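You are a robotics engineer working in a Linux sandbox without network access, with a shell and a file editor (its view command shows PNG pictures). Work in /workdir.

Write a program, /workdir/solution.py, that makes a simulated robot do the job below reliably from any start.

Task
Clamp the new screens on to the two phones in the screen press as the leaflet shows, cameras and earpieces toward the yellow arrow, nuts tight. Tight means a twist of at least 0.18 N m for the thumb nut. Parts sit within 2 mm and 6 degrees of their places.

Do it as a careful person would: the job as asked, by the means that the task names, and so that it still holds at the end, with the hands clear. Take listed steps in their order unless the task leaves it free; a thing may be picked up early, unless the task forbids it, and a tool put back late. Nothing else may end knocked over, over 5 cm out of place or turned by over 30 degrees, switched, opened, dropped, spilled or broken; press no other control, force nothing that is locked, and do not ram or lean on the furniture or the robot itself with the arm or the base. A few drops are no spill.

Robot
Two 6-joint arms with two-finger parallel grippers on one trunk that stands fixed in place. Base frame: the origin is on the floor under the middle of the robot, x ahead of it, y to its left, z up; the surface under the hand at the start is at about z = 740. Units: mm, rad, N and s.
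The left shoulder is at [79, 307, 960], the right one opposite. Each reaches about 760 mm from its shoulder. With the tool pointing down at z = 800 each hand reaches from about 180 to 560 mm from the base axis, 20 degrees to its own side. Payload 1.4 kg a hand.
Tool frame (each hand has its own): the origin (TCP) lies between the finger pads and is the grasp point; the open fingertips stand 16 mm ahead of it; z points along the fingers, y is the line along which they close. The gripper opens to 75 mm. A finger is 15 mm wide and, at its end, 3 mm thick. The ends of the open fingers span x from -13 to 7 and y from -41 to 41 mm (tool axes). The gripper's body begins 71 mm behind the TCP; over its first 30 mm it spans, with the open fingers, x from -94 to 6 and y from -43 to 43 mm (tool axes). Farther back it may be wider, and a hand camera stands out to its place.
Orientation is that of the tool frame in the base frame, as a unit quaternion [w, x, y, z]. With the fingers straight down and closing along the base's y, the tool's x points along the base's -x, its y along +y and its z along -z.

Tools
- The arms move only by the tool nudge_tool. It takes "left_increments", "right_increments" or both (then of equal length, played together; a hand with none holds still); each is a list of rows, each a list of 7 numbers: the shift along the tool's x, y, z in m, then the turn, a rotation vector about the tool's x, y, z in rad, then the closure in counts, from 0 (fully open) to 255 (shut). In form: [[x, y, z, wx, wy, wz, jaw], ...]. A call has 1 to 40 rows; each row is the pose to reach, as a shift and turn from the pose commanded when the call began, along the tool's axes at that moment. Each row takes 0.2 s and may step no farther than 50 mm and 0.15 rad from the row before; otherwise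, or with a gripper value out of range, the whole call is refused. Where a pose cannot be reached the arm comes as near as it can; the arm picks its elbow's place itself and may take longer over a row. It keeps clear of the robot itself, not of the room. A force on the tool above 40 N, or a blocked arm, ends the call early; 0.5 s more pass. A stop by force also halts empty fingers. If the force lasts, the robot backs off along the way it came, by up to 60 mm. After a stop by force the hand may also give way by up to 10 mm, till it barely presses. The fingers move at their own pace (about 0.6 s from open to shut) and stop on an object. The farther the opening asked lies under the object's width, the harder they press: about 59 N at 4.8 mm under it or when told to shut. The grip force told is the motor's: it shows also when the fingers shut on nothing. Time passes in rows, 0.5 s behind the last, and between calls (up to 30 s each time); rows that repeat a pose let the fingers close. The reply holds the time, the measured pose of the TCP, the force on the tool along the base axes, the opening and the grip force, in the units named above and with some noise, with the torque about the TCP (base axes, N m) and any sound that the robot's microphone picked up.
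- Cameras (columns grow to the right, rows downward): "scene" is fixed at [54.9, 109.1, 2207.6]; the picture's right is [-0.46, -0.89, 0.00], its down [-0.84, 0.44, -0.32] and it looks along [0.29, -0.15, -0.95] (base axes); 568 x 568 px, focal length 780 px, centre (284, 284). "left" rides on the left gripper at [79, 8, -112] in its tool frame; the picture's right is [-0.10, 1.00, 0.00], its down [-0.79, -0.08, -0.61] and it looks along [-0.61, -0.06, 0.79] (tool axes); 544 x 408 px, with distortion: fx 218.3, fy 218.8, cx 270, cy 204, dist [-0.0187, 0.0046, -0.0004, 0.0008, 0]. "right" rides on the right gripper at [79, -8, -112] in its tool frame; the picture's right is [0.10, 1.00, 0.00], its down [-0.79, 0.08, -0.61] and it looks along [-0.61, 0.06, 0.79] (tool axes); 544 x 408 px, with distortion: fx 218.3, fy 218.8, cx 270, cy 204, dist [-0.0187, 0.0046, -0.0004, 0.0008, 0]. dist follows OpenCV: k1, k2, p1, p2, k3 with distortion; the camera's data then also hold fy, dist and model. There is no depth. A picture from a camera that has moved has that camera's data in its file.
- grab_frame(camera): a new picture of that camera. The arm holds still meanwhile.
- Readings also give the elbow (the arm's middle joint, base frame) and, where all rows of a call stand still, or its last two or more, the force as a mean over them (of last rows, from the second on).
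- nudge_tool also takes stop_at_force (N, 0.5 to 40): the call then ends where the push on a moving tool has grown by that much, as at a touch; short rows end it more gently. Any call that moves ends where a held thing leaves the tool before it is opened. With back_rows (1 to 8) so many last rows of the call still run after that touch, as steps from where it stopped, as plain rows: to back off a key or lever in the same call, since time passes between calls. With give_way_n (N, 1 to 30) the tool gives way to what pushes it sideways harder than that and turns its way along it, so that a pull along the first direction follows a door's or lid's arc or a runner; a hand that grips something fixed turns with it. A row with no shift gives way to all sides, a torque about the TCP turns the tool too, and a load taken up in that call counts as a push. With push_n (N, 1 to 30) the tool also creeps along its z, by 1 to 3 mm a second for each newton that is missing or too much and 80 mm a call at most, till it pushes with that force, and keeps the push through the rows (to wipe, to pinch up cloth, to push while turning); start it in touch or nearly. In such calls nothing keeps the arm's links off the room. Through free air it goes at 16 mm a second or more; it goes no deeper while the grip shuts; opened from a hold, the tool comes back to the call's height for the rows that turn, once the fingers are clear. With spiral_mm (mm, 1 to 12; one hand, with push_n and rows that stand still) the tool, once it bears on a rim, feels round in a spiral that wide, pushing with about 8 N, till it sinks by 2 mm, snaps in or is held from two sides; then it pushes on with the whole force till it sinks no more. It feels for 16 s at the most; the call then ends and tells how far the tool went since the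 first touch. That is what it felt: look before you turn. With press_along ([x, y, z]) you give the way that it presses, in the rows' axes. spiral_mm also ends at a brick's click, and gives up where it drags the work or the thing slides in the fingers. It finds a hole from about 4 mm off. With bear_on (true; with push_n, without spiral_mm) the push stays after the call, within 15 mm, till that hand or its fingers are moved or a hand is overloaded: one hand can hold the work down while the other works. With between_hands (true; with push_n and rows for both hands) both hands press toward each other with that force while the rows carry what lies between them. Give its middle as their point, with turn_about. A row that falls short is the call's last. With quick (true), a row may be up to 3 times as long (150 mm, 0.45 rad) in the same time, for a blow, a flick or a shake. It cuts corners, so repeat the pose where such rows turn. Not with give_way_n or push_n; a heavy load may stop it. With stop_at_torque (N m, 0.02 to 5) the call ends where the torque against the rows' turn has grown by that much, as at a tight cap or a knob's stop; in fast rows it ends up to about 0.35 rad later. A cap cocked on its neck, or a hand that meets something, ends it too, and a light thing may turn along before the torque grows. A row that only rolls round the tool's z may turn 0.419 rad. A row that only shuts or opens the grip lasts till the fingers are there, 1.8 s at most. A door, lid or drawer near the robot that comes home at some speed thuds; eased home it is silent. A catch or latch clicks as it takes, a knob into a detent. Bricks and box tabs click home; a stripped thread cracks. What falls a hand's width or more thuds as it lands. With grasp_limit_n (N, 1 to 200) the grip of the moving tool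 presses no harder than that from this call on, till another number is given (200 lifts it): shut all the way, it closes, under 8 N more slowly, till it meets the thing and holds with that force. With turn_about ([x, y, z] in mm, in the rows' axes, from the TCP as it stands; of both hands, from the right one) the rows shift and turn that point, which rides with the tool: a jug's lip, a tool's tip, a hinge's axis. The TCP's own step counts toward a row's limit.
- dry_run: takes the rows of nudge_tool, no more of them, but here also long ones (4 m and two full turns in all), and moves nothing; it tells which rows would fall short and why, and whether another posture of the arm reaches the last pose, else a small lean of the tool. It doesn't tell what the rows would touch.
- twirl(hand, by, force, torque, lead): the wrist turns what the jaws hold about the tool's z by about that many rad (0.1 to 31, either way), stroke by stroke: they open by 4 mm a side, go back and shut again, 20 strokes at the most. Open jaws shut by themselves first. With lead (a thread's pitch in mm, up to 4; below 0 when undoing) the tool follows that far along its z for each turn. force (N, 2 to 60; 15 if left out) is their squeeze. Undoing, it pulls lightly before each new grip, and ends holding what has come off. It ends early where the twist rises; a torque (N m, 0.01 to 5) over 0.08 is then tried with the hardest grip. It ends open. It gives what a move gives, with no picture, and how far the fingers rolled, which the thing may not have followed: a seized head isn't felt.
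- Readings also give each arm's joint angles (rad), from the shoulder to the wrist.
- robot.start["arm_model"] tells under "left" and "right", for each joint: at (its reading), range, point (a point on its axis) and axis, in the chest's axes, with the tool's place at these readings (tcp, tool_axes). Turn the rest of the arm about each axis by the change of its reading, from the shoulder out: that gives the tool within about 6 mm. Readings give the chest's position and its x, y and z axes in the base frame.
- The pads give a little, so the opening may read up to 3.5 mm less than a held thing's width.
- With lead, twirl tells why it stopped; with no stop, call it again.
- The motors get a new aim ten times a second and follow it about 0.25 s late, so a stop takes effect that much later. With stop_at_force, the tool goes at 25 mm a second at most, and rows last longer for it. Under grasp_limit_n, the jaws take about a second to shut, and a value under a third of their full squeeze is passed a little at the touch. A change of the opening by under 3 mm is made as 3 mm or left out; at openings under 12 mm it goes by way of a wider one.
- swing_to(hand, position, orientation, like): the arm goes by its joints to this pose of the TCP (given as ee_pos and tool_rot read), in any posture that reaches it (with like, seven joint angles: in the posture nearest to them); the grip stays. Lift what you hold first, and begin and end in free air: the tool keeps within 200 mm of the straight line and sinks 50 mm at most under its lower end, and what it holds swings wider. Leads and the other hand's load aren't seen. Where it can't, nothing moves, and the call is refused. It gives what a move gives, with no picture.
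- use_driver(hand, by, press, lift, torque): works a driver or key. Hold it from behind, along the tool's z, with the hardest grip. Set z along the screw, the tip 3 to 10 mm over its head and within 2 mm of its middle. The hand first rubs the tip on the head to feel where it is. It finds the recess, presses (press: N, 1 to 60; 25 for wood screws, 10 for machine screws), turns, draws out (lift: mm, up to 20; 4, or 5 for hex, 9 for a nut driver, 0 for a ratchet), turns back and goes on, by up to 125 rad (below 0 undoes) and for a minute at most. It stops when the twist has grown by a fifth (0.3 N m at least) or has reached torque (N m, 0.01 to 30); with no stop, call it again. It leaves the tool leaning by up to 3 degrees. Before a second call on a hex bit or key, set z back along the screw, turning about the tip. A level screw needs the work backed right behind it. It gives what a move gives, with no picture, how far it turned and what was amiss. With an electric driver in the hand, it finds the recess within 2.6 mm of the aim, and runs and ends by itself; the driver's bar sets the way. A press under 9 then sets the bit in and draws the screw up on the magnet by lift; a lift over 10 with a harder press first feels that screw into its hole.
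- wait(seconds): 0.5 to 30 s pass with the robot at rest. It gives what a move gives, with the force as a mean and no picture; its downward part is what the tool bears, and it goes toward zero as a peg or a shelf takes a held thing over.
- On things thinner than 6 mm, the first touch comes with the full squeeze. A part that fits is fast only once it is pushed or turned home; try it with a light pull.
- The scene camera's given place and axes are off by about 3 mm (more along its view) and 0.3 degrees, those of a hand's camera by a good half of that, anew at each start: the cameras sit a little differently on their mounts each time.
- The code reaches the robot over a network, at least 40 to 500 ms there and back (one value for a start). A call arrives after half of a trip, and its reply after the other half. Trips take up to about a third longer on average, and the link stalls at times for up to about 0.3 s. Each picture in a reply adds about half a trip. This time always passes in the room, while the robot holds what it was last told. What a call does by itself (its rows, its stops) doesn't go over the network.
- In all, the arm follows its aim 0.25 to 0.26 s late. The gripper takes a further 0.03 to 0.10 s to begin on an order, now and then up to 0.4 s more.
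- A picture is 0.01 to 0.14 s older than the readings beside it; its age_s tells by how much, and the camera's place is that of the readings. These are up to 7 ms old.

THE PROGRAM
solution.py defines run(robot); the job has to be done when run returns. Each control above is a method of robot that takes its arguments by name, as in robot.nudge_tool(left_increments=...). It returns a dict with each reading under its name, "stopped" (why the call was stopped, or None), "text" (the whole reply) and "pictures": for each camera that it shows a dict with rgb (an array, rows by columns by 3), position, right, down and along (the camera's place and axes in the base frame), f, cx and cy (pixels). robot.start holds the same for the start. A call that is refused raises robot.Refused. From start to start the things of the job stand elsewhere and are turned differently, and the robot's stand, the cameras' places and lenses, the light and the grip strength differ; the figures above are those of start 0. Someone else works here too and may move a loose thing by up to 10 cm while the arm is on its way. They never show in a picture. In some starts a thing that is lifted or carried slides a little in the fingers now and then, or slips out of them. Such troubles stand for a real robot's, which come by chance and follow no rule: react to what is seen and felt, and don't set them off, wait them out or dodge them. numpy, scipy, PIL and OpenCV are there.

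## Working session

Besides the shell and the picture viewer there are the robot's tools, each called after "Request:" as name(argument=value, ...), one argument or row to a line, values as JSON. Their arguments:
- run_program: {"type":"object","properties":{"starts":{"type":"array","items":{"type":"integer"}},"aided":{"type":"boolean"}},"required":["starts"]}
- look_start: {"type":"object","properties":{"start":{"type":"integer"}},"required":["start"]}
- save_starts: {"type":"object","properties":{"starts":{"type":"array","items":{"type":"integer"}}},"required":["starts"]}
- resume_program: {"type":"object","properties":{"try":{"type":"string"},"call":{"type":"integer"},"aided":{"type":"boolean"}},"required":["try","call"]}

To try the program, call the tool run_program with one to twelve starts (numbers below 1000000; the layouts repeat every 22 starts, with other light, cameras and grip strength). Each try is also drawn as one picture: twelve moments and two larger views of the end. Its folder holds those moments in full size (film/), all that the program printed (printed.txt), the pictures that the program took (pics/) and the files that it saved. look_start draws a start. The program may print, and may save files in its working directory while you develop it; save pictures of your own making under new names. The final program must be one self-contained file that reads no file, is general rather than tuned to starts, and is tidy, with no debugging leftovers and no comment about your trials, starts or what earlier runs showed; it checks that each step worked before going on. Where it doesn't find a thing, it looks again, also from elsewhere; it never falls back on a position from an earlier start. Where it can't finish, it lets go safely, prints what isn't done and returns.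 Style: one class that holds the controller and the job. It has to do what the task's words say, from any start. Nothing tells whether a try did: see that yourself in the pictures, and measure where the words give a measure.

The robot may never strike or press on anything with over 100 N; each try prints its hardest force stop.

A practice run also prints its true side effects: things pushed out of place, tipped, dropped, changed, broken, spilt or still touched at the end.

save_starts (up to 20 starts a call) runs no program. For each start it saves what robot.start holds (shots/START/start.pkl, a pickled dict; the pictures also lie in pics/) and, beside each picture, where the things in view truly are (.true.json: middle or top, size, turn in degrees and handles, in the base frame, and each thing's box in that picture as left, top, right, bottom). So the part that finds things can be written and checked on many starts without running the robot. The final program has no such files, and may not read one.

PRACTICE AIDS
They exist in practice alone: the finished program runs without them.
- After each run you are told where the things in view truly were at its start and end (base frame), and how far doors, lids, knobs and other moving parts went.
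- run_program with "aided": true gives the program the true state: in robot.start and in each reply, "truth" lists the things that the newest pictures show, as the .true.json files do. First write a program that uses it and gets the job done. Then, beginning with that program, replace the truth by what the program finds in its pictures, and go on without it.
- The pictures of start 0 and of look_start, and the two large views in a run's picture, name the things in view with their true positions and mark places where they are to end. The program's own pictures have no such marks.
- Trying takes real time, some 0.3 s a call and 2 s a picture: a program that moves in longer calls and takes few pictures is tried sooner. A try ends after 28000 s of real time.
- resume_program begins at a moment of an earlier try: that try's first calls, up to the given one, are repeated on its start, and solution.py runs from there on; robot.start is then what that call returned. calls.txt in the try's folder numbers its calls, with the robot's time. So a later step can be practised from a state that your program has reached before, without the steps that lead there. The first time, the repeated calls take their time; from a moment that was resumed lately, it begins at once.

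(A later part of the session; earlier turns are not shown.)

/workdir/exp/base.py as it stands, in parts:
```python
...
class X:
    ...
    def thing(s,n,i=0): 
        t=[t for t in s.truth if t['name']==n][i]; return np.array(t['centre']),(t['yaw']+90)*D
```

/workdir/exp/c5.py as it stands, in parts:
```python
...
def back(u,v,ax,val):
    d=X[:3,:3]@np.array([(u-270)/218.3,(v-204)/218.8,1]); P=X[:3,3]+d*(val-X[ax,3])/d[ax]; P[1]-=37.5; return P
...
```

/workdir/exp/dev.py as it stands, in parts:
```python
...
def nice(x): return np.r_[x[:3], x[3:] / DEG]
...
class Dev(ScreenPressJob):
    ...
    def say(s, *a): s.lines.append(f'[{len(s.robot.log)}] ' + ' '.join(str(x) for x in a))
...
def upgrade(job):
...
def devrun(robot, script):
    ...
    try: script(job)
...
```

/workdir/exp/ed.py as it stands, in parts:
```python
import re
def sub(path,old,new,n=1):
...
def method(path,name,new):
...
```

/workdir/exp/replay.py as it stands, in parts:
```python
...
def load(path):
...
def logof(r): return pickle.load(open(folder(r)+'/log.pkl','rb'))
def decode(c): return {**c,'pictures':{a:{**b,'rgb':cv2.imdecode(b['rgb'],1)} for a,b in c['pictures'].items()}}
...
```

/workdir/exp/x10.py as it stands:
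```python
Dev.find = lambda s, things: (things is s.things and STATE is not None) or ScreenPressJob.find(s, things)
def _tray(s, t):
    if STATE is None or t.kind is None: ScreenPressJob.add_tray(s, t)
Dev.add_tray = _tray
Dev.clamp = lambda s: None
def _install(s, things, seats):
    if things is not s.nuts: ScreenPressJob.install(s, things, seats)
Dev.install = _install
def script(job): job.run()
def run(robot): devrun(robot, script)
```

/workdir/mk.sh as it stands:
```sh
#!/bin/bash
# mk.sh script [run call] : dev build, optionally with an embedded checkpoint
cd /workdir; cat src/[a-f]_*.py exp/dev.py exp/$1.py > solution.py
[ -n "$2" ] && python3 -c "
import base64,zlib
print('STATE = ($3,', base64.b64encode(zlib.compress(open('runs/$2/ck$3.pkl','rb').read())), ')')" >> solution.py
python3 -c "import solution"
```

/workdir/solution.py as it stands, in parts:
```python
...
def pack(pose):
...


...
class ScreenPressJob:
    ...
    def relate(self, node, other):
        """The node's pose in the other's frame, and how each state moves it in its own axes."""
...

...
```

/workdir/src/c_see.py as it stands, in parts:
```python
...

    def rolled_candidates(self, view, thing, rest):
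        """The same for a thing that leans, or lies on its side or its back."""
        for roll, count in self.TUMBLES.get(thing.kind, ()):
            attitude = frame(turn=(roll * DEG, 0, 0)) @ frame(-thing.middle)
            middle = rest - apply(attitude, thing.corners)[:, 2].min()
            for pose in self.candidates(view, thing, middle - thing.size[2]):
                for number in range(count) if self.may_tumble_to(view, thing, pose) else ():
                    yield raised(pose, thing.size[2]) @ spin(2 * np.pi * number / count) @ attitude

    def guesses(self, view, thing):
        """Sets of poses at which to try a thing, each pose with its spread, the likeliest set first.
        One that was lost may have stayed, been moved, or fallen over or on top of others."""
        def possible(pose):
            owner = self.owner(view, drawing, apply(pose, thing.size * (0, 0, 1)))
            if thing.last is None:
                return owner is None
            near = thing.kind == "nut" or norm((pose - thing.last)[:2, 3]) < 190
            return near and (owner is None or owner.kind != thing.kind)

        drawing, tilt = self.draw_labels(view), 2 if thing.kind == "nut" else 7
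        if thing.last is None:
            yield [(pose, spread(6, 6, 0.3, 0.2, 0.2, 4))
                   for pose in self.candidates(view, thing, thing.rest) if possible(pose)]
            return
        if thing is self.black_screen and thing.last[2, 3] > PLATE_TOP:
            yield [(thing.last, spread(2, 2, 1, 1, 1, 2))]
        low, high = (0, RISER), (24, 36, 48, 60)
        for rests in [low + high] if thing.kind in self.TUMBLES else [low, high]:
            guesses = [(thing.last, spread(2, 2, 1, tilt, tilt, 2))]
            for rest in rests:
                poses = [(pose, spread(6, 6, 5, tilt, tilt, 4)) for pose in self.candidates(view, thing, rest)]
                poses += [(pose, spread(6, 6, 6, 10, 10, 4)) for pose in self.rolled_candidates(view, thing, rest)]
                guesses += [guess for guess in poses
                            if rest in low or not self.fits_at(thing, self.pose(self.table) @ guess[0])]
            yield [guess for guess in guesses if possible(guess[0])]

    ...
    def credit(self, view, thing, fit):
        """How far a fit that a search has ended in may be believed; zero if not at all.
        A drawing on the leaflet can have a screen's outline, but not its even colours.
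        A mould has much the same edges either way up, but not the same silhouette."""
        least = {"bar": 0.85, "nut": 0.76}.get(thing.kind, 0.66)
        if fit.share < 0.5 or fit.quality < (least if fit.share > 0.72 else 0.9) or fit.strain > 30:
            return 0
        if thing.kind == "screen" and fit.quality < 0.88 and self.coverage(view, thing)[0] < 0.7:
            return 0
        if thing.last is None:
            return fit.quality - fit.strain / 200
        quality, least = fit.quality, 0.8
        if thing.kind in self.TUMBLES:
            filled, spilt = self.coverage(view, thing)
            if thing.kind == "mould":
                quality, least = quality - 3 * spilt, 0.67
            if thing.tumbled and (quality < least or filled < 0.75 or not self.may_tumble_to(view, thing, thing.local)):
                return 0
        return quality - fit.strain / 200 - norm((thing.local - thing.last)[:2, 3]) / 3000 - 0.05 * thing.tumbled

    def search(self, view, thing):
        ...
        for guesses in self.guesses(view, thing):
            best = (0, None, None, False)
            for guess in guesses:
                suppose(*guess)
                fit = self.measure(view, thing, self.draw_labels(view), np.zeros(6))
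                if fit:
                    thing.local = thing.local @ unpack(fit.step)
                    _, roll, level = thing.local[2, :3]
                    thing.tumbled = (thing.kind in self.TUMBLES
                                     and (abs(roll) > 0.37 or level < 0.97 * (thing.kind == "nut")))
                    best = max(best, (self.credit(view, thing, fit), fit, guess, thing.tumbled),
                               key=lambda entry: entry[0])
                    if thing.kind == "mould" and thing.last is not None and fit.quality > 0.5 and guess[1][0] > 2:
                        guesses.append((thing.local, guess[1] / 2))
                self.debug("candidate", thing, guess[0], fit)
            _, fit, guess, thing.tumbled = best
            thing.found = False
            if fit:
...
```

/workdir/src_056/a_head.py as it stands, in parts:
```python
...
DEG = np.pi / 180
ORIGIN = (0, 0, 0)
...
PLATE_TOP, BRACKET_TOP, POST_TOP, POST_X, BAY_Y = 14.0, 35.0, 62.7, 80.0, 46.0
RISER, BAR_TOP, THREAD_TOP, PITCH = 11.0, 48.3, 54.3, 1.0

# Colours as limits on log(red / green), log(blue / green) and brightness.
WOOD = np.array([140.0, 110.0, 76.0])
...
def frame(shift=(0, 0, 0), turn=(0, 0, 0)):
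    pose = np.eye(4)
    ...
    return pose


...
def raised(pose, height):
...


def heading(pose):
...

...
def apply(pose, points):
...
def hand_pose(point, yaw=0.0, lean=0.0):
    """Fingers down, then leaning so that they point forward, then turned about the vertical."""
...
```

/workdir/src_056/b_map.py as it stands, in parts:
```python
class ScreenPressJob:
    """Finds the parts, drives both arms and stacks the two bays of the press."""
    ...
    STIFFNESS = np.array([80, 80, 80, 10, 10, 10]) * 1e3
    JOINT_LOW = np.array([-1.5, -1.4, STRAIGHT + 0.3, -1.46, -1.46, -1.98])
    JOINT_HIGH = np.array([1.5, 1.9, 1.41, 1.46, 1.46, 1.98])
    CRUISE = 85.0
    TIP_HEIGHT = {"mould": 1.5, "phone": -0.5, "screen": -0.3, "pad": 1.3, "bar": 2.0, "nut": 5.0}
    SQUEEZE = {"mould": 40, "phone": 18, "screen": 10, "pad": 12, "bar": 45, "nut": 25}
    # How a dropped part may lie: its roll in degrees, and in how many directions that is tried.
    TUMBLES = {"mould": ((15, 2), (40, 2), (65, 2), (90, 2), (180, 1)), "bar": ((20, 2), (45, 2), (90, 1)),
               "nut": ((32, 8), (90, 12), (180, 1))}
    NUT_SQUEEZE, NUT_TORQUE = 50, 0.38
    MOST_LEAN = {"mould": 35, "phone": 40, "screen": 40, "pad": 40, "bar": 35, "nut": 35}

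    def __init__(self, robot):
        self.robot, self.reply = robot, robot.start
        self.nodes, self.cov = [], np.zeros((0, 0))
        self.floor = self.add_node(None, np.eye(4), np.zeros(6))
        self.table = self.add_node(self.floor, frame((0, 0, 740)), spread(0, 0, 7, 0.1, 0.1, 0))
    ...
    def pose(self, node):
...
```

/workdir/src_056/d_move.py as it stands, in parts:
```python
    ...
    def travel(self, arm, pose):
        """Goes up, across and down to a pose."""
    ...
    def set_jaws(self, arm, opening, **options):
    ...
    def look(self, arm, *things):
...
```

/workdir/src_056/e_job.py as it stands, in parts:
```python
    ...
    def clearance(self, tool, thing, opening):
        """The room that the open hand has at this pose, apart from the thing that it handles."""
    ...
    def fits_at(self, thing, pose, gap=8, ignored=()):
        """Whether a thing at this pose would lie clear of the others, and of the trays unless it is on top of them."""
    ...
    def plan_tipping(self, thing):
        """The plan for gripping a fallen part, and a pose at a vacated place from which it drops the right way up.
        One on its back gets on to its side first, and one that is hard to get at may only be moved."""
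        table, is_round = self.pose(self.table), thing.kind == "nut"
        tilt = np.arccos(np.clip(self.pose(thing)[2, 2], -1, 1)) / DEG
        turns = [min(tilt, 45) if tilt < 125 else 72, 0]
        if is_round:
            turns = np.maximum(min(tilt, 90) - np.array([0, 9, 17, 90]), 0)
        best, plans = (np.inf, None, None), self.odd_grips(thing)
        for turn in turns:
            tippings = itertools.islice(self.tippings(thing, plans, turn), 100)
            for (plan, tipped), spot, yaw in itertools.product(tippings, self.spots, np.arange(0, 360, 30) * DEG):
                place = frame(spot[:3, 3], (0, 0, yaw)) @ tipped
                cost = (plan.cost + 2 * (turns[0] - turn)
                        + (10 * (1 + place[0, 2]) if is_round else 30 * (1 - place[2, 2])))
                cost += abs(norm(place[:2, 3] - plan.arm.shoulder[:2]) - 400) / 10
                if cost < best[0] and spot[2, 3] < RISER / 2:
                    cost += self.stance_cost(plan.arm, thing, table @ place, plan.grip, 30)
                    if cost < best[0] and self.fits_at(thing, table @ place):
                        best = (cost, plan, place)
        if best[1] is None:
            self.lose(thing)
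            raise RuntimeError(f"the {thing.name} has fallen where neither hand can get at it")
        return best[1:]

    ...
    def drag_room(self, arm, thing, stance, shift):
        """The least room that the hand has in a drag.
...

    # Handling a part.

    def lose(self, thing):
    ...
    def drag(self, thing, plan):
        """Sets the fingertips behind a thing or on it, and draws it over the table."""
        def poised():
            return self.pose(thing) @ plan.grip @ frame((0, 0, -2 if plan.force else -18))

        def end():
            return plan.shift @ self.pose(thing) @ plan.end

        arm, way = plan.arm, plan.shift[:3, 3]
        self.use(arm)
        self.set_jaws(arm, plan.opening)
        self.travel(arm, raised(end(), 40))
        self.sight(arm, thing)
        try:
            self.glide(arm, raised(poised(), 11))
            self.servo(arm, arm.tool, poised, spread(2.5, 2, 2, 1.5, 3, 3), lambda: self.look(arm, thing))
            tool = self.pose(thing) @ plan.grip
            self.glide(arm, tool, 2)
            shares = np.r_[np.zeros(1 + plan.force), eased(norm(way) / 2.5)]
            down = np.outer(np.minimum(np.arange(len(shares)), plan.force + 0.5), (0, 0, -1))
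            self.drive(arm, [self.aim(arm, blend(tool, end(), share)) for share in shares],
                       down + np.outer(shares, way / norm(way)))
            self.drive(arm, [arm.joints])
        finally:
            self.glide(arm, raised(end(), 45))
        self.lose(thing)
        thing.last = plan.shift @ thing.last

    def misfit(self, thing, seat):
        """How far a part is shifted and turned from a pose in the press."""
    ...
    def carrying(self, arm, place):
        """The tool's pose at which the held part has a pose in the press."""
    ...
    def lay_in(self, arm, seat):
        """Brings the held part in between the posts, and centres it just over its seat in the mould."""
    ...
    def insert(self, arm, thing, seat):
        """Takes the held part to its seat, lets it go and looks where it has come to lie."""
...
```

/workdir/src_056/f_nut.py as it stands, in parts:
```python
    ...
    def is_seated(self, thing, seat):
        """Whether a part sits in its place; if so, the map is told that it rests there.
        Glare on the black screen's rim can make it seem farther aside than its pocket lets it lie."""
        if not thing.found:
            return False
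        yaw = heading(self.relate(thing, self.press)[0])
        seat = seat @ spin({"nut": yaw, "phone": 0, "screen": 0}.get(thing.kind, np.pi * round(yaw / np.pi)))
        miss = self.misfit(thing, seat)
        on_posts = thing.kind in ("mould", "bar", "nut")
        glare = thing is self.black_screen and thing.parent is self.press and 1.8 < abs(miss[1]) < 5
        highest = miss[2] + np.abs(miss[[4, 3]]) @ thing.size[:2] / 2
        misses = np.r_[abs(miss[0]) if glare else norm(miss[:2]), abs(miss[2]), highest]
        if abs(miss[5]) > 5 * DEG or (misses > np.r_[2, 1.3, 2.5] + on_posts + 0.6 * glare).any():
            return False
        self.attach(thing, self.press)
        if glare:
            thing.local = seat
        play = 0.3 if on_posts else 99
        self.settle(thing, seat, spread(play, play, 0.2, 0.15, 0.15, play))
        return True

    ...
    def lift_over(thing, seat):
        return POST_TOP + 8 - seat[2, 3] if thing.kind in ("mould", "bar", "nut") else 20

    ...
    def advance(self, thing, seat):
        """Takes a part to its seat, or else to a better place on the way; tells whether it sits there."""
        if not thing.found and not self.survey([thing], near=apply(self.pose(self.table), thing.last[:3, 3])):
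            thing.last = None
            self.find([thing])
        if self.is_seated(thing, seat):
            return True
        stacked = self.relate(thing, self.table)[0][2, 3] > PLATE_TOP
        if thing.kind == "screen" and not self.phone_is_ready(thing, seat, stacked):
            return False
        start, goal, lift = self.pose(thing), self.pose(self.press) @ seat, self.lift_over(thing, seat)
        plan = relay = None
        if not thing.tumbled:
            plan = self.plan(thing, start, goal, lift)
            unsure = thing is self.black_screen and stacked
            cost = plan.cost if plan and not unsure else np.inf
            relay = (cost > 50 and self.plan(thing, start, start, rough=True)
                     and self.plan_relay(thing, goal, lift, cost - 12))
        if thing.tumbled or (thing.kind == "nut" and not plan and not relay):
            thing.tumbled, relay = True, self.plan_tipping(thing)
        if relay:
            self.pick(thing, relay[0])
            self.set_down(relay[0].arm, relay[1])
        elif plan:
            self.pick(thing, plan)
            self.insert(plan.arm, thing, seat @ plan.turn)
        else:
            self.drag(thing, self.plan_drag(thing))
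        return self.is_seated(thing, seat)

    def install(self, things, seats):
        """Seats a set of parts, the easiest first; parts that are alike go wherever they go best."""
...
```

View /workdir/v/a.png

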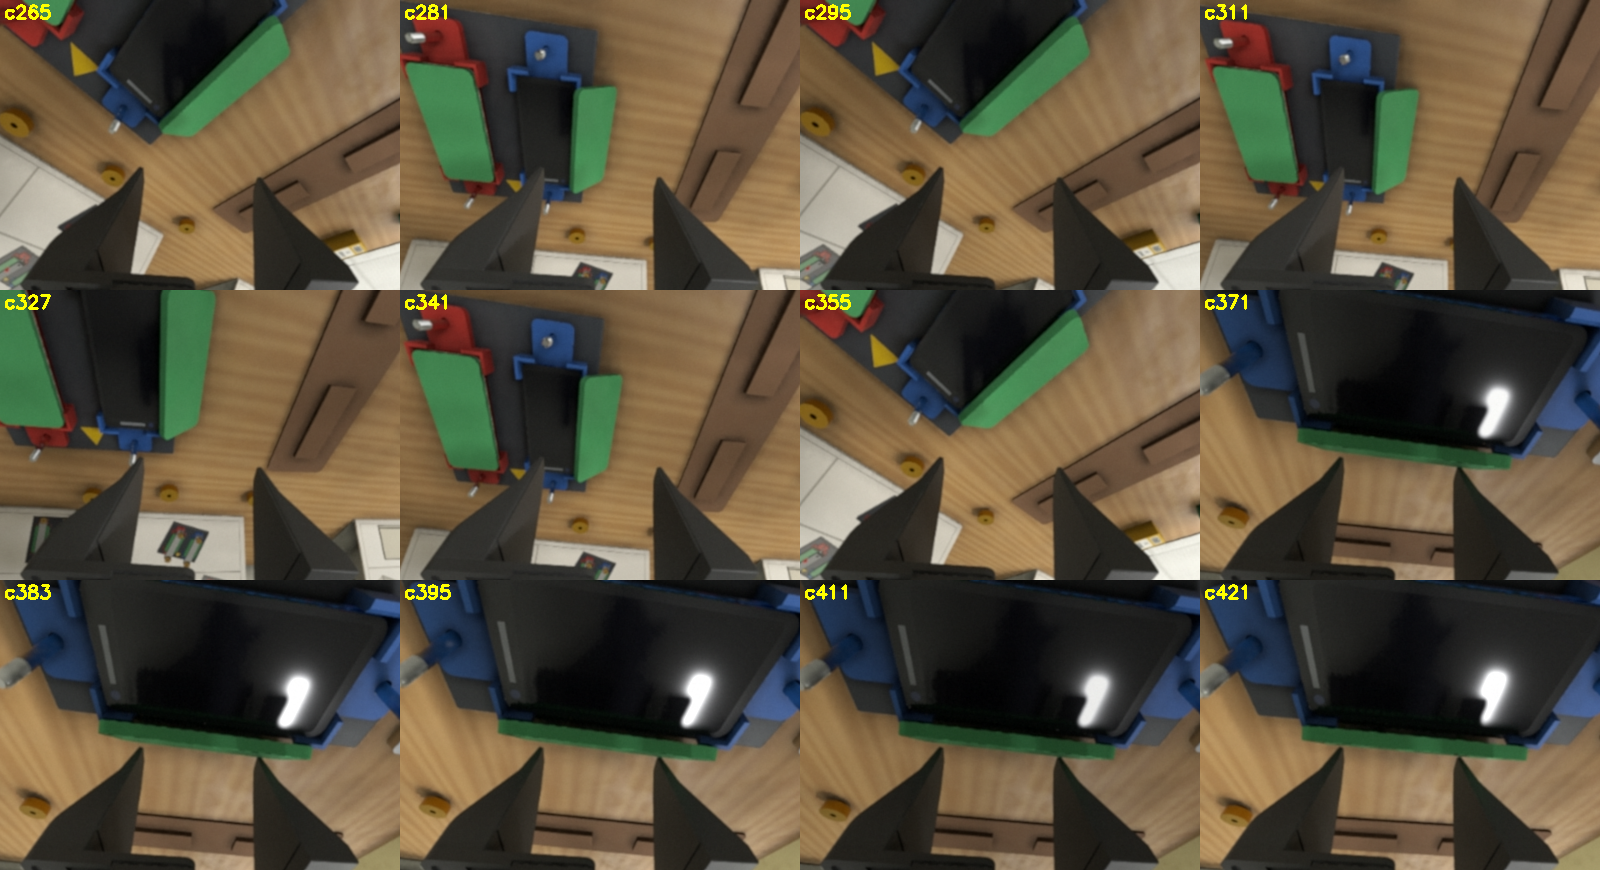

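```bash
cd /workdir && python3 - <<'E'
import sys; sys.path.insert(0,'exp')
from ed import *
sub('a','''RISER, BAR_TOP, THREAD_TOP, PITCH = 11.0, 48.3, 54.3, 1.0
''','''RISER, BAR_TOP, THREAD_TOP, PITCH = 11.0, 48.3, 54.3, 1.0
ON_POSTS, IN_POCKET = ("mould", "bar", "nut"), ("phone", "screen", "pad")
''')
sub('b','''               "nut": ((32, 8), (90, 12), (180, 1))}''','''               "nut": ((32, 8), (90, 12), (180, 1)), **dict.fromkeys(IN_POCKET, ((32, 1), (-32, 1), (52, 1), (-52, 1)))}''')
sub('c','if thing.kind in self.TUMBLES else [low, high]','if thing.kind in ON_POSTS else [low, high]')
sub('c','''        if thing.kind in self.TUMBLES:
            filled''','''        if self.leans(thing) and (quality < 0.85 or self.fits_at(thing, self.pose(thing))):
            return 0
        if thing.kind in ON_POSTS:
            filled''')
sub('c','''                    thing.tumbled = (thing.kind in self.TUMBLES
''','''                    thing.tumbled = (thing.kind in ON_POSTS
''')
sub('c','''    def rolled_candidates(''','''    def leans(self, thing):
        """Whether a flat part stands steeply on one of its long edges."""
        return thing.kind in IN_POCKET and abs(self.pose(thing)[2, 1]) > 0.45

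    def rolled_candidates(''')
sub('c','''"""The same for a thing that leans, or lies on its side or its back."""''','''"""Candidates for a thing that leans, or lies on its side or its back."""''')
sub('f','on_posts = thing.kind in ("mould", "bar", "nut")','on_posts = thing.kind in ON_POSTS')
sub('f','if thing.kind in ("mould", "bar", "nut") else 20','if thing.kind in ON_POSTS else 20')
sub('e','''    # Handling a part.
''','''    def plan_flattening(self, thing):
        """The drag that takes a leaning part by its foot and draws it out till it lies flat, or None."""
        start, ground = self.pose(thing), self.pose(self.table)[2, 3]
        side = -np.sign(start[2, 1])
        foot, touch = thing.size * (0, side / 2, 0), thing.size * (0, side / 4, 1)
        best = (np.inf, None)
        for length, arm, lean, yaw in itertools.product((55, 40), self.arms, range(-20, 31, 10), (90, -90)):
            flat = frame((*apply(start, foot)[:2], ground), (0, 0, heading(start))) @ frame((0, side * length, 0) - foot)
            end = hand_pose(touch, yaw * DEG, lean * DEG) @ frame((-7 * np.sign(lean), 0, -16))
            tool = hand_pose(apply(start, touch), heading(start) + yaw * DEG, lean * DEG)
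            plan = SimpleNamespace(grip=inv(start) @ tool @ frame((-7 * side * np.sign(yaw), 0, -16)), end=end,
                                   opening=50, force=3, arm=arm, shift=flat @ inv(start))
            room = min(self.drag_room(arm, thing, plan, plan.shift), 8)
            cost = abs(lean) / 10 - room - length / 5
            if room > 0 and cost < best[0] and self.fits_at(thing, flat, 1, [self.press, *self.fixtures]):
                best = (cost, plan)
        return best[1]

    # Handling a part.
''')
sub('e','arm, way = plan.arm, plan.shift[:3, 3]','arm, way = plan.arm, (plan.shift @ self.pose(thing) - self.pose(thing))[:3, 3] * (1, 1, 0)')
sub('f','''        start, goal, lift =''','''        flattening = self.leans(thing) and self.plan_flattening(thing)
        if flattening:
            self.drag(thing, flattening)
            return False
        start, goal, lift =''')
sub('e','''        self.lose(thing)
        thing.last = plan.shift @ thing.last''','''        self.lose(thing)
        thing.last = inv(self.pose(self.table)) @ plan.shift @ self.pose(thing)''')
E
cat > exp/x12.py <<'E'
DROPS = {'blue phone': 34, 'white screen': 36, 'black screen': 35}
def _lay(s, arm, seat):
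    t = arm.held
    if t.name in DROPS:
        y = DROPS.pop(t.name)
        s.travel(arm, s.carrying(arm, frame((0, np.sign(seat[1, 3]) * y, BRACKET_TOP + 12 - seat[2, 3])) @ seat))
        s.look(arm, s.press, t)
        s.say('DROP', t.name, s.misfit(t, seat)[:3]); s.set_jaws(arm, 75)
        raise RuntimeError('test drop')
    ScreenPressJob.lay_in(s, arm, seat)
Dev.lay_in = _lay
Dev.clamp = lambda s: None
def _install(s, things, seats):
    if things is not s.nuts and things is not s.bars: ScreenPressJob.install(s, things, seats)
Dev.install = _install
def script(job): job.run()
def run(robot): devrun(robot, script)
E
./mk.sh x12
```

```text
(no output)
```

Request:
run_program(
  starts=[165],
)

```text
start 165: the program ran to its end; ended at 963 s after 384 calls; force stops 0; side effects: none; picture: runs/057_start165/film.png
truly, at the start (base frame, mm): screen press middle [421.0, -76.0, 776.0], turned -92.0 degrees; blue phone mould middle [460.0, 66.0, 755.0], turned -95.0 degrees; screenless blue phone middle [325.0, 194.0, 759.0], turned -90.0 degrees; black phone screen middle [477.0, 193.0, 757.0], turned -90.0 degrees; pressure pad middle [270.0, 80.0, 748.0], turned -100.0 degrees; pressure bar middle [226.0, -77.0, 750.0], turned -6.0 degrees; red phone mould middle [489.0, -231.0, 755.0], turned -90.0 degrees; screenless red phone middle [290.0, -339.0, 759.0], turned -96.0 degrees; white phone screen middle [441.0, -355.0, 757.0], turned -96.0 degrees; pressure pad middle [305.0, -232.0, 748.0], turned -98.0 degrees; pressure bar middle [278.0, -72.0, 750.0], turned -2.0 degrees; thumb nut middle [607.0, 146.0, 753.0], turned -71.0 degrees; thumb nut middle [583.0, -322.0, 753.0], turned 83.0 degrees; thumb nut middle [597.0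, 6.0, 753.0], turned 161.0 degrees; thumb nut middle [606.0, -104.0, 753.0], turned 166.0 degrees; beige parts mat middle [366.0, -347.0, 750.0], turned -96.0 degrees
truly, at the end (base frame, mm): screen press middle [421.0, -76.0, 776.0], turned -92.0 degrees; blue phone mould middle [422.0, -31.0, 769.0], turned -92.0 degrees; screenless blue phone middle [419.0, 29.0, 757.0], turned -92.0 degrees; black phone screen middle [477.0, 193.0, 757.0], turned -90.0 degrees; pressure pad middle [270.0, 80.0, 748.0], turned -100.0 degrees; pressure bar middle [226.0, -77.0, 750.0], turned -6.0 degrees; red phone mould middle [419.0, -123.0, 769.0], turned -92.0 degrees; screenless red phone middle [420.0, -123.0, 770.0], turned -92.0 degrees; white phone screen middle [441.0, -355.0, 757.0], turned -96.0 degrees; pressure pad middle [305.0, -232.0, 748.0], turned -98.0 degrees; pressure bar middle [278.0, -72.0, 750.0], turned -2.0 degrees; thumb nut middle [607.0, 146.0, 753.0], turned -71.0 degrees; thumb nut middle [583.0, -322.0, 753.0], turned 83.0 degrees; thumb nut middle [597.0, 6.0, 753.0], turned 161.0 degrees; thumb nut middle [606.0, -104.0, 753.0], turned 166.0 degrees; beige parts mat middle [366.0, -347.0, 750.0], turned -96.0 degrees
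truly, parts that move: return box right front ear turns from 90 (shut) to 0 (open) degrees: 0 at the start, 0 to 0 on the way, 0 at the end
Trying again: test drop.
Trying again: stopped in row 16 (left hand): the held thing left the tool; the commanded pose is now the measured one.
Trying again: the left hand did not settle.
Trying again: the left hand did not settle.
Trying again: the left hand did not settle.
Trying again: the left hand did not settle.
Giving up: the left hand did not settle.
Not in place: blue phone, pad, pad, white screen, black screen, bar, bar, nut, nut, nut, nut
Nuts that are not tight: 4
calls 384 real 611 cpu 67
```

```bash
cd /workdir && grep -v -E "drive|see |cand" runs/057_start165/dev.txt | sed -n '/DROP/,$p' | grep -v servo | sed -E 's/ F .*//' | cut -c1-120 | head -32; sed -n '/DRAG/,$p' runs/057_start165/dev.txt | grep -v -E "cand" | sed -E 's/(whi|red|pad|nut|bar|blumou|bla)[a-z]*:[0-9.\/M]+ //g' | cut -c1-150 | head -24
```

```text
[103] DROP blue phone [-0.1 34.4 24.3]
[104]    jaws 75 74.6 0.0
[104] HITCH test drop
[104] TROUBLE test drop
[107] DRAG blue phone [420.1  23.2 760.6] [ 16.  563.6] left 3 [  0.3  37.9 -42.5]
[108]    jaws 50 49.9 0.1
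[121] DRAG blue phone [419.7  24.  760.5] [ 17.1 554.6] left 3 [  0.3  37.2 -43.1]
[122]    jaws 50 51.5 0.1
[133] DRAG blue phone [419.7  24.3 760.6] [ 15.5 555.3] left 3 [  0.2  37.3 -43.1]
[134]    jaws 50 50.9 0.1
[145] PICK blue phone left lean 10 cost 12 [-1.8  0.  17.3] at [419.3  30.1 752. ]
[184]    jaws 0 55.4 15.5
[186] HITCH stopped in row 16 (left hand): the held thing left the tool; the commanded pose is now the measured one
[186] TROUBLE stopped in row 16 (left hand): the held thing left the tool; the commanded pose is now the measured one
[191] DRAG blue phone [420.4  23.  760.4] [ 15.5 561.7] left 3 [  0.2  37.8 -42.6]
[192]    jaws 50 50.9 0.1
[203] DRAG blue phone [420.3  23.9 760.1] [ 15.3 551.2] left 3 [  0.1  37.1 -43.3]
[204]    jaws 50 51.2 0.1
[215] DRAG blue phone [420.2  23.8 760.4] [ 18.1 556.7] left 3 [  0.4  37.4 -43. ]
[216]    jaws 50 51.2 0.0
[227] PICK blue phone left lean 20 cost 16 [-3.6  0.  17.7] at [420.1  29.6 752. ]
[265] TROUBLE the left hand did not settle
[266] PICK blue phone left lean 10 cost 17 [-1.8  0.  17.3] at [419.8  29.  751.5]
[304] TROUBLE the left hand did not settle
[305] PICK blue phone left lean 20 cost 20 [-3.6  0.  17.7] at [420.1  29.3 751.3]
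[343] TROUBLE the left hand did not settle
[344] PICK blue phone left lean 30 cost 26 [-5.4  0.  17.7] at [419.6  29.  751.4]
[382] TROUBLE the left hand did not settle
[107] DRAG blue phone [420.1  23.2 760.6] [ 16.  563.6] left 3 [  0.3  37.9 -42.5]
[108]    jaws 50 49.9 0.1
[109]       drive l 31 want [ -27 -213  744 -410   -2 1563] miss [ -2 -10   4  -2   1  -1] sag [-2 -6  0 -5  5 -2]
[110]       see blupho:0.92/0 
[111]       drive l 6 want [ -67  135 -156   30   -6  -60] miss [-2 -5  3 -8  6 -7] sag [-2 -6  0 -5  5 -2]
[112]       drive l 10 want [  1  20  15 -27  -3   3] miss [ -3 -13  10  -8   4  -2] sag [-2 -6  0 -5  5 -2]
[113]       see blupho:0.85/0 
[113]    servo tool [-1.4  0.1 -3.3 -0.6 -0.3 -0.1] 1.7
[114]       drive l 10 want [ 3 12 -9  7 -3  5] miss [-1 -2 -3  5  1  3] sag [-1 -1 -4 -3  3 -2]
[115]       see blupho:0.83/0 
[115]    servo tool [-0.6 -0.2 -1.7 -0.   0.   0.2] 0.9
[116]       drive l 3 want [  1   6   4 -10   0  -1] miss [-1 -5 -1 -3  2 -3] sag [ 0  0 -2 -4  3 -2]
[117]       drive l 24 want [  71  -74  184 -100   -2   72] miss [ -4  12   1  -8 -10  -3] sag [ 0  0 -2 -4  3 -2]
[118]       drive l 1 want [0 0 0 0 0 0] miss [-1  0  0  0  0 -1] sag [ 0  0 -2 -4  3 -2]
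[119]       drive l 7 want [  5 -91 -49 135  11   2] miss [ 0  6  0 -5 -3 -1] sag [ 0  0 -2 -4  3 -2]
[120]       drive l 29 want [  135   155  -613   456     3 -1458] miss [ -2  -4   8 -12   4   3] sag [ 0  0 -2 -4  3 -2]
[121]       see pre:0.83/0 
[121] DRAG blue phone [419.7  24.  760.5] [ 17.1 554.6] left 3 [  0.3  37.2 -43.1]
[122]    jaws 50 51.5 0.1
[123]       drive l 29 want [-133 -158  630 -468   -6 1463] miss [-1 -4 -1 -1  2 -3] sag [ 0  0 -2 -4  3 -2]
[124]       see blupho:0.95/0 
[125]       drive l 6 want [ -70  132 -153   30   -5  -60] miss [ 1 -5 10 -8  3 -6] sag [ 0  0 -2 -4  3 -2]
[126]       drive l 10 want [ -1  20   8 -26  -1   3] miss [-1 -6  3 -5  2  0] sag [ 0  0 -2 -4  3 -2]
[127]       see blupho:0.86/0 
```

```bash
cd /workdir && python3 - <<'E'
import sys; sys.path.insert(0,'exp')
from ed import *
method('e','plan_flattening','''
    def plan_flattening(self, thing):
        """The drag that hooks a leaning part behind its upper edge and draws it out till it lies flat, or None."""
        start, ground = self.pose(thing), self.pose(self.table)[2, 3]
        side, width = -np.sign(start[2, 1]), thing.size[1]
        foot = frame((*apply(start, (0, side * width / 2, 0))[:2], ground), (0, 0, heading(start)))
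        top = apply(inv(foot) @ start, (0, -side * width / 2, 0))
        best = (np.inf, None)
        for length, depth, arm, lean, yaw in itertools.product((55, 40, 25), (5, 2, -1), self.arms,
                                                               (5, -15, 25), (0, np.pi)):
            flat = foot @ frame((0, side * (length - width / 2), 0))
            tips = hand_pose(ORIGIN, yaw, lean * DEG) @ frame((-7 * np.sign(lean), 0, -16))
            plan = SimpleNamespace(grip=inv(start) @ foot @ frame(top - (0, side * 6.5, depth)) @ tips,
                                   end=frame((0, -side * (width / 2 + 3), 1)) @ tips,
                                   opening=0, force=0, arm=arm, shift=flat @ inv(start))
            room = min(self.drag_room(arm, thing, plan, plan.shift),
                       self.clearance(raised(start @ plan.grip, -6), thing, 0), 3)
            cost = abs(lean) / 10 - room - depth / 2 - length / 5
            if room > 0 and cost < best[0] and self.fits_at(thing, flat, 1):
                best = (cost, plan)
        return best[1]
''')
sub('c','''    def leans(self, thing):
        """Whether a flat part stands steeply on one of its long edges."""
        return thing.kind in IN_POCKET and abs(self.pose(thing)[2, 1]) > 0.45''','''    def leans(self, thing, degrees):
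        """Whether a flat part is rolled on to one of its long edges by more than this."""
        return thing.kind in IN_POCKET and abs(self.pose(thing)[2, 1]) > np.sin(degrees * DEG)''')
sub('c','self.leans(thing) and','self.leans(thing, 27) and')
sub('f','self.leans(thing) and','self.leans(thing, 16) and')
E
./mk.sh x12
```

```text
(no output)
```

Request:
run_program(
  starts=[165],
)

```text
start 165: the program ran to its end; ended at 1246 s after 519 calls; force stops 1, the hardest at 40 N; side effects: none; picture: runs/058_start165/film.png
truly, at the start (base frame, mm): screen press middle [421.0, -76.0, 776.0], turned -92.0 degrees; blue phone mould middle [460.0, 66.0, 755.0], turned -95.0 degrees; screenless blue phone middle [325.0, 194.0, 759.0], turned -90.0 degrees; black phone screen middle [477.0, 193.0, 757.0], turned -90.0 degrees; pressure pad middle [270.0, 80.0, 748.0], turned -100.0 degrees; pressure bar middle [226.0, -77.0, 750.0], turned -6.0 degrees; red phone mould middle [489.0, -231.0, 755.0], turned -90.0 degrees; screenless red phone middle [290.0, -339.0, 759.0], turned -96.0 degrees; white phone screen middle [441.0, -355.0, 757.0], turned -96.0 degrees; pressure pad middle [305.0, -232.0, 748.0], turned -98.0 degrees; pressure bar middle [278.0, -72.0, 750.0], turned -2.0 degrees; thumb nut middle [607.0, 146.0, 753.0], turned -71.0 degrees; thumb nut middle [583.0, -322.0, 753.0], turned 83.0 degrees; thumb nut middle [597.0, 6.0, 753.0], turned 161.0 degrees; thumb nut middle [606.0, -104.0, 753.0], turned 166.0 degrees; beige parts mat middle [366.0, -347.0, 750.0], turned -96.0 degrees
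truly, at the end (base frame, mm): screen press middle [421.0, -76.0, 776.0], turned -92.0 degrees; blue phone mould middle [423.0, -30.0, 769.0], turned -92.0 degrees; screenless blue phone middle [422.0, -30.0, 770.0], turned -91.0 degrees; black phone screen middle [477.0, 193.0, 757.0], turned -90.0 degrees; pressure pad middle [270.0, 80.0, 748.0], turned -100.0 degrees; pressure bar middle [226.0, -77.0, 750.0], turned -6.0 degrees; red phone mould middle [420.0, -122.0, 769.0], turned -92.0 degrees; screenless red phone middle [421.0, -121.0, 770.0], turned -92.0 degrees; white phone screen middle [411.0, -189.0, 754.0], turned -94.0 degrees; pressure pad middle [304.0, -234.0, 749.0], turned -100.0 degrees; pressure bar middle [278.0, -72.0, 750.0], turned -2.0 degrees; thumb nut middle [607.0, 146.0, 753.0], turned -71.0 degrees; thumb nut middle [583.0, -322.0, 753.0], turned 83.0 degrees; thumb nut middle [597.0, 6.0, 753.0], turned 161.0 degrees; thumb nut middle [606.0, -104.0, 753.0], turned 166.0 degrees; beige parts mat middle [366.0, -347.0, 750.0], turned -96.0 degrees
truly, parts that move: return box right front ear turns from 90 (shut) to 0 (open) degrees: 0 at the start, 0 to 0 on the way, 0 at the end
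Trying again: stopped in row 12 (right hand): the held thing left the tool; the commanded pose is now the measured one.
Trying again: test drop.
Trying again: test drop.
Trying again: the right hand did not settle.
Trying again: the right hand did not settle.
Trying again: the right hand did not settle.
Trying again: the right hand did not settle.
Trying again: stopped in row 3 (right hand): the held thing left the tool; the commanded pose is now the measured one.
Trying again: the right hand did not settle.
Trying again: stopped in row 17 (right hand): the force on the tool passed its limit at 40 N (the readings are from after the stop); the commanded pose is now the measured one.
Trying again: the right hand did not settle.
Trying again: stopped in row 4 (right hand): the held thing left the tool; the commanded pose is now the measured one.
Trying again: stopped in row 4 (right hand): the held thing left the tool; the commanded pose is now the measured one.
Trying again: the right hand did not settle.
Giving up: the right hand did not settle.
Not in place: pad, pad, white screen, black screen, bar, bar, nut, nut, nut, nut
Nuts that are not tight: 4
calls 519 real 899 cpu 84
```

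```bash
cd /workdir && grep -E "DROP|DRAG|PICK|TROUBLE|SEATED|SOUND|Trace|Error" runs/058_start165/dev.txt | sed -n '/DROP/,$p' | sed -E 's/ F .*//' | cut -c1-110 | head -50; ls runs/058_start165 | grep ck | tr '\n' ' '
```

```text
[111] DROP blue phone [ 1.3 35.5 22.6]
[112] TROUBLE test drop
[115] PICK blue phone left lean 10 cost 12 [-1.8  0.  17.3] at [434.2  35.5 751.2]
[158] SEATED blue phone [-0.1  0.4 -0.1  0.1  0.1  0.2]
[158] PICK white screen right lean 5 cost 1 [-0.9  0.  16.2] at [ 443.5 -354.2  753.7]
[169] DROP white screen [ -0.1 -36.7  17.4]
[170] TROUBLE test drop
[173] PICK white screen right lean 5 cost 5 [-0.9  0.  16.8] at [ 410.7 -191.   755.7]
[211] TROUBLE the right hand did not settle
[212] PICK white screen right lean 5 cost 9 [-0.9  0.  16.8] at [ 415.1 -192.6  749.3]
[226] TROUBLE the right hand did not settle
[227] PICK white screen right lean -5 cost 9 [ 0.9  0.  16.8] at [ 415.1 -192.4  749.3]
[241] TROUBLE the right hand did not settle
[242] PICK white screen right lean 15 cost 11 [-2.7  0.  17.6] at [ 415.  -192.   749.5]
[256] TROUBLE the right hand did not settle
[257] PICK white screen right lean -5 cost 13 [ 0.9  0.  16.8] at [ 414.9 -191.8  749.5]
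[296] TROUBLE stopped in row 3 (right hand): the held thing left the tool; the commanded pose is now the measu
[301] PICK white screen right lean 15 cost 24 [-2.7  0.  17.6] at [ 415.  -186.   750.2]
[339] TROUBLE the right hand did not settle
[340] PICK white screen right lean 25 cost 31 [-4.5  0.  17.8] at [ 415.7 -186.7  748.4]
[351] TROUBLE stopped in row 17 (right hand): the force on the tool passed its limit at 40 N (the readings are
[352] PICK white screen right lean 5 cost 31 [-0.9  0.  16.8] at [ 416.1 -186.8  748.5]
[392] TROUBLE the right hand did not settle
[393] PICK white screen right lean -15 cost 32 [ 2.7  0.  17.6] at [ 415.8 -186.6  749.1]
[432] TROUBLE stopped in row 4 (right hand): the held thing left the tool; the commanded pose is now the measu
[437] PICK white screen right lean -5 cost 34 [ 0.9  0.  16.8] at [ 414.  -185.9  750.2]
[474] TROUBLE stopped in row 4 (right hand): the held thing left the tool; the commanded pose is now the measu
[479] PICK white screen right lean 25 cost 30 [-4.5  0.  17.8] at [ 412.2 -187.6  750.2]
[517] TROUBLE the right hand did not settle
ck100.pkl ck115.pkl ck14.pkl ck158.pkl ck173.pkl ck212.pkl ck227.pkl ck242.pkl ck257.pkl ck301.pkl ck340.pkl ck352.pkl ck393.pkl ck41.pkl ck437.pkl ck479.pkl ck68.pkl ck81.pkl 
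```

```bash
cd /workdir && python3 - <<'E'
import sys; sys.path.insert(0,'exp')
from ed import *
sub('e','''            cost = abs(lean) / 10 - room - depth / 2 - length / 5
            if room > 0 and cost < best[0] and self.fits_at(thing, flat, 1):''','''            cost = abs(lean) / 10 - room - depth / 2 + (-length if self.fits_at(thing, flat, 1) else length) / 5
            if room > 0 and cost < best[0] and self.fits_at(thing, flat, 10, self.pads + self.bars + self.nuts):''')
sub('e','''and draws it out till it lies flat, or None."""''','''and draws it out till it lies flat, or None.
        At worst it may shove a light part along."""''')
sub('e','itertools.product((55, 40, 25), (5, 2, -1)','itertools.product((55, 45, 35, 25), (5, 2, -1)')
sub('f','self.leans(thing, 16) and','self.leans(thing, 11) and self.misfit(thing, seat)[2] < 0 and')
E
./mk.sh x12; cat > exp/fl.py <<'E'
import sys,pickle; sys.path.insert(0,'.')
from solution import *
for a in sys.argv[1:]:
    r,c=a.split(':'); j=Dev.__new__(Dev); vars(j).update(pickle.load(open(f'runs/{r}/ck{c}.pkl','rb'))); upgrade(j)
    for t in j.things:
        if t.found and j.leans(t,5):
            p=j.plan_flattening(t); print(a,t.name,nice(pack(j.relate(t,j.press)[0])), p and (p.arm.name, apply(inv(j.pose(j.press))@j.pose(t)@p.grip,(0,0,16)), apply(inv(j.pose(j.press))@p.shift@j.pose(t)@p.end,(0,0,16))))
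E
python3 exp/fl.py 057_start165:107 057_start165:145 058_start165:115 058_start165:173 058_start165:212 058_start165:301
```

```text
057_start165:107 blue phone [ -5.5  97.9  18.2 -41.6   0.1   0.1] ('right', array([ 1.6, 70.5, 32.4]), array([  1.4, 114.8,   2.5]))
057_start165:145 blue phone [ -6.1 104.4   9.5 -20.1   0.4   0. ] ('right', array([ 0.9, 71.6, 17.7]), array([  0.8, 126.7,   2.6]))
058_start165:115 blue phone [ 10.6 110.7   8.9 -15.8   0.9   4.2] ('left', array([20.1, 77.9, 18.1]), array([ 15.8, 134.1,   2.6]))
058_start165:173 white screen [  -8.  -116.3   12.9   17.9   -0.     0.1] ('right', array([ -1.1, -83.1,  17.1]), array([  -1.1, -108.9,    2.1]))
058_start165:212 white screen [  -3.7 -118.3    6.5   18.2   -0.1   -0. ] ('right', array([  3.3, -85.3,  16.9]), array([   3.3, -110.9,    2.1]))
058_start165:301 white screen [  -4.  -112.6    7.2   17.5    0.1   -0.4] ('right', array([  3.3, -79.4,  17.2]), array([   3. , -105.3,    1.9]))
```

```bash
cd /workdir && python3 - <<'E'
import sys; sys.path.insert(0,'exp')
from ed import *
sub('e','            return plan.shift @ self.pose(thing) @ plan.end','            return self.pose(self.table) @ place @ plan.end')
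sub('e','''        arm, way = plan.arm, (plan.shift @ self.pose(thing) - self.pose(thing))[:3, 3] * (1, 1, 0)''','''        arm, place = plan.arm, inv(self.pose(self.table)) @ plan.shift @ self.pose(thing)
        way = (place - self.relate(thing, self.table)[0])[:3, 3] * (1, 1, 0)''')
sub('e','''        thing.last = inv(self.pose(self.table)) @ plan.shift @ self.pose(thing)''','''        thing.last = place''')
E
(head -4 exp/x10.py; sed "s/^DROPS = .*/DROPS = {'black screen': 32}/" exp/x12.py) > exp/x13.py; ./mk.sh x13 058_start165 173
```

```text
(no output)
```

Request:
resume_program(
  try="058_start165",
  call=173,
)

```text
start 165: the program ran to its end; ended at 684 s after 148 calls; force stops 0; side effects: none; picture: runs/059_start165/film.png
truly, at the start (base frame, mm): screen press middle [421.0, -76.0, 776.0], turned -92.0 degrees; blue phone mould middle [460.0, 66.0, 755.0], turned -95.0 degrees; screenless blue phone middle [325.0, 194.0, 759.0], turned -90.0 degrees; black phone screen middle [477.0, 193.0, 757.0], turned -90.0 degrees; pressure pad middle [270.0, 80.0, 748.0], turned -100.0 degrees; pressure bar middle [226.0, -77.0, 750.0], turned -6.0 degrees; red phone mould middle [489.0, -231.0, 755.0], turned -90.0 degrees; screenless red phone middle [290.0, -339.0, 759.0], turned -96.0 degrees; white phone screen middle [441.0, -355.0, 757.0], turned -96.0 degrees; pressure pad middle [305.0, -232.0, 748.0], turned -98.0 degrees; pressure bar middle [278.0, -72.0, 750.0], turned -2.0 degrees; thumb nut middle [607.0, 146.0, 753.0], turned -71.0 degrees; thumb nut middle [583.0, -322.0, 753.0], turned 83.0 degrees; thumb nut middle [597.0, 6.0, 753.0], turned 161.0 degrees; thumb nut middle [606.0, -104.0, 753.0], turned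 166.0 degrees; beige parts mat middle [366.0, -347.0, 750.0], turned -96.0 degrees
truly, at the end (base frame, mm): screen press middle [421.0, -76.0, 776.0], turned -92.0 degrees; blue phone mould middle [422.0, -30.0, 769.0], turned -92.0 degrees; screenless blue phone middle [422.0, -30.0, 770.0], turned -91.0 degrees; black phone screen middle [422.0, -30.0, 775.0], turned -91.0 degrees; pressure pad middle [422.0, -30.0, 780.0], turned -92.0 degrees; pressure bar middle [226.0, -77.0, 750.0], turned -6.0 degrees; red phone mould middle [419.0, -123.0, 769.0], turned -92.0 degrees; screenless red phone middle [419.0, -123.0, 770.0], turned -92.0 degrees; white phone screen middle [420.0, -123.0, 775.0], turned -92.0 degrees; pressure pad middle [419.0, -122.0, 780.0], turned -92.0 degrees; pressure bar middle [278.0, -72.0, 750.0], turned -2.0 degrees; thumb nut middle [607.0, 146.0, 753.0], turned -71.0 degrees; thumb nut middle [583.0, -322.0, 753.0], turned 83.0 degrees; thumb nut middle [597.0, 6.0, 753.0], turned 161.0 degrees; thumb nut middle [606.0, -104.0, 753.0], turned 166.0 degrees; beige parts mat middle [366.0, -347.0, 750.0], turned -96.0 degrees
Trying again: test drop.
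Both screens are clamped on, and all four nuts are tight.
calls 148 real 266 cpu 31
```

```bash
cd /workdir && cat > dg.sh <<'E'
grep -E "DROP|DRAG|PICK|TROUBLE|SEATED|SOUND|Trace|Error" runs/$1/dev.txt | sed -n "/${2:-.}/,\$p" | sed -E 's/ F .*//; s/(PICK.*cost [0-9]+) \[[^]]*\]/\1/' | cut -c1-90 | head -${3:-40}
E
chmod +x dg.sh; ./dg.sh 059_start165; ls runs/059_start165 | grep ck | tr '\n' ' '
```

```text
[0] DRAG white screen [ 410.7 -191.   755.7] [  -5.  -262.7] right 0 [  5.  -17.3 -54.1]
[16] DRAG white screen [ 414.5 -185.   750.8] [ 60.6 -35. ] right 5 [  0.   0. -57.]
[28] PICK white screen right lean 5 cost 9 at [ 474.4 -219.1  743.3]
[45] SEATED white screen [ 0.4 -0.5 -0.1  0.1  0.2 -0. ]
[45] PICK black screen left lean 10 cost 9 at [474.  196.7 754.3]
[56] DROP black screen [ 2.6 31.5 16.8]
[57] TROUBLE test drop
[60] PICK black screen left lean 10 cost 21 at [430.8  37.8 749.8]
[109] SEATED black screen [-0.1  0.5 -0.1  0.2 -0.4  0.1]
[109] PICK pad right lean 5 cost 1 at [ 305.3 -232.   742.5]
[127] SEATED pad [-0.1  0.1  0.   0.1  0.   0. ]
[127] PICK pad right lean 0 cost 4 at [268.7  81.2 742.5]
[146] SEATED pad [-0.  -0.2 -0.2  0.1  0.1  0.1]
ck173.pkl ck189.pkl ck201.pkl ck218.pkl ck233.pkl ck282.pkl ck300.pkl 
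```

```bash
cd /workdir && python3 exp/fl.py 059_start165:189 059_start165:233; grep -v cand runs/059_start165/dev.txt | sed -E 's/(blu|red|pad|nut|bar|bla)[a-z]*:[0-9.\/M]+ //g; s/ sag.*//' | cut -c1-120 | sed -n '3,20p'; python3 - <<'E'
import sys; sys.path.insert(0,'exp')
from replay import *
_,L=logof('059_start165'); G=[k for k in range(20) if L[k][0]=='grab_frame']; print(G)
ims=[cv2.resize(list(decode(L[k][2])['pictures'].values())[0]['rgb'][20:270,130:400],None,fx=1.6,fy=1.6) for k in [g for g in G if g<16][-3:]]
cv2.imwrite('v/a.png',np.hstack(ims)[...,::-1])
E
```

```text
059_start165:189 white screen [  -4.1 -110.2    8.    15.     0.9    0. ] None
059_start165:233 black screen [  6.5 112.8   7.6 -16.6  -0.9  -2.8] None
[2]       drive r 16 want [ -17  -75  504 -512  -40    8] miss [-1 -4  1 -3  1  6]
[3]       see whiscr:0.96/3 
[4]       drive r 4 want [ 62  31 -63  41  -7  57] miss [  1  -2  11 -11   3   4]
[5]       drive r 10 want [ -7   2  24 -26   1 -14] miss [ 3 -3 -2  0 -7  4]
[6]       see whiscr:0.95/2 pre:0.61/1 
[6]    servo tool [ 1.5 -2.9 -5.3  0.3 -0.6 -0.2] 2.7
[7]       drive r 10 want [  1  26 -21   2   9   5] miss [ 2 -1  6  3 -4  2]
[8]       see whiscr:0.98/1 pre:0.57/1 
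[8]    servo tool [ 2.6 -1.5  0.6  0.3  0.4  0.2] 1.1
[9]       drive r 10 want [ 1  1 -7 -3  1 -3] miss [-1 -1  0 -5  2  2]
[10]       see whiscr:0.99/0 
[10]    servo tool [-1.5  0.6 -0.6 -0.6 -0.3  0.4] 0.6
[11]       drive r 11 want [  1  44   8 -43  -7  -5] miss [  0 -41  -7  41   5  -1]
[12]       drive r 11 want [ -72   37   87 -129   21  -66] miss [ 12 -59 -31  63 103  15]
[13]       drive r 1 want [0 0 0 0 0 0] miss [-1 -4 -1  3 14  2]
[14]       drive r 5 want [ -11  -53    3   85 -126  -24] miss [-1  6  4 -6 10 -5]
[15]       drive r 14 want [ -91   -2 -357  439   16 -109] miss [ -1  -8  21 -19   2  -1]
[16]       see pre:0.90/1 
[2, 5, 7, 9, 15, 18]
```

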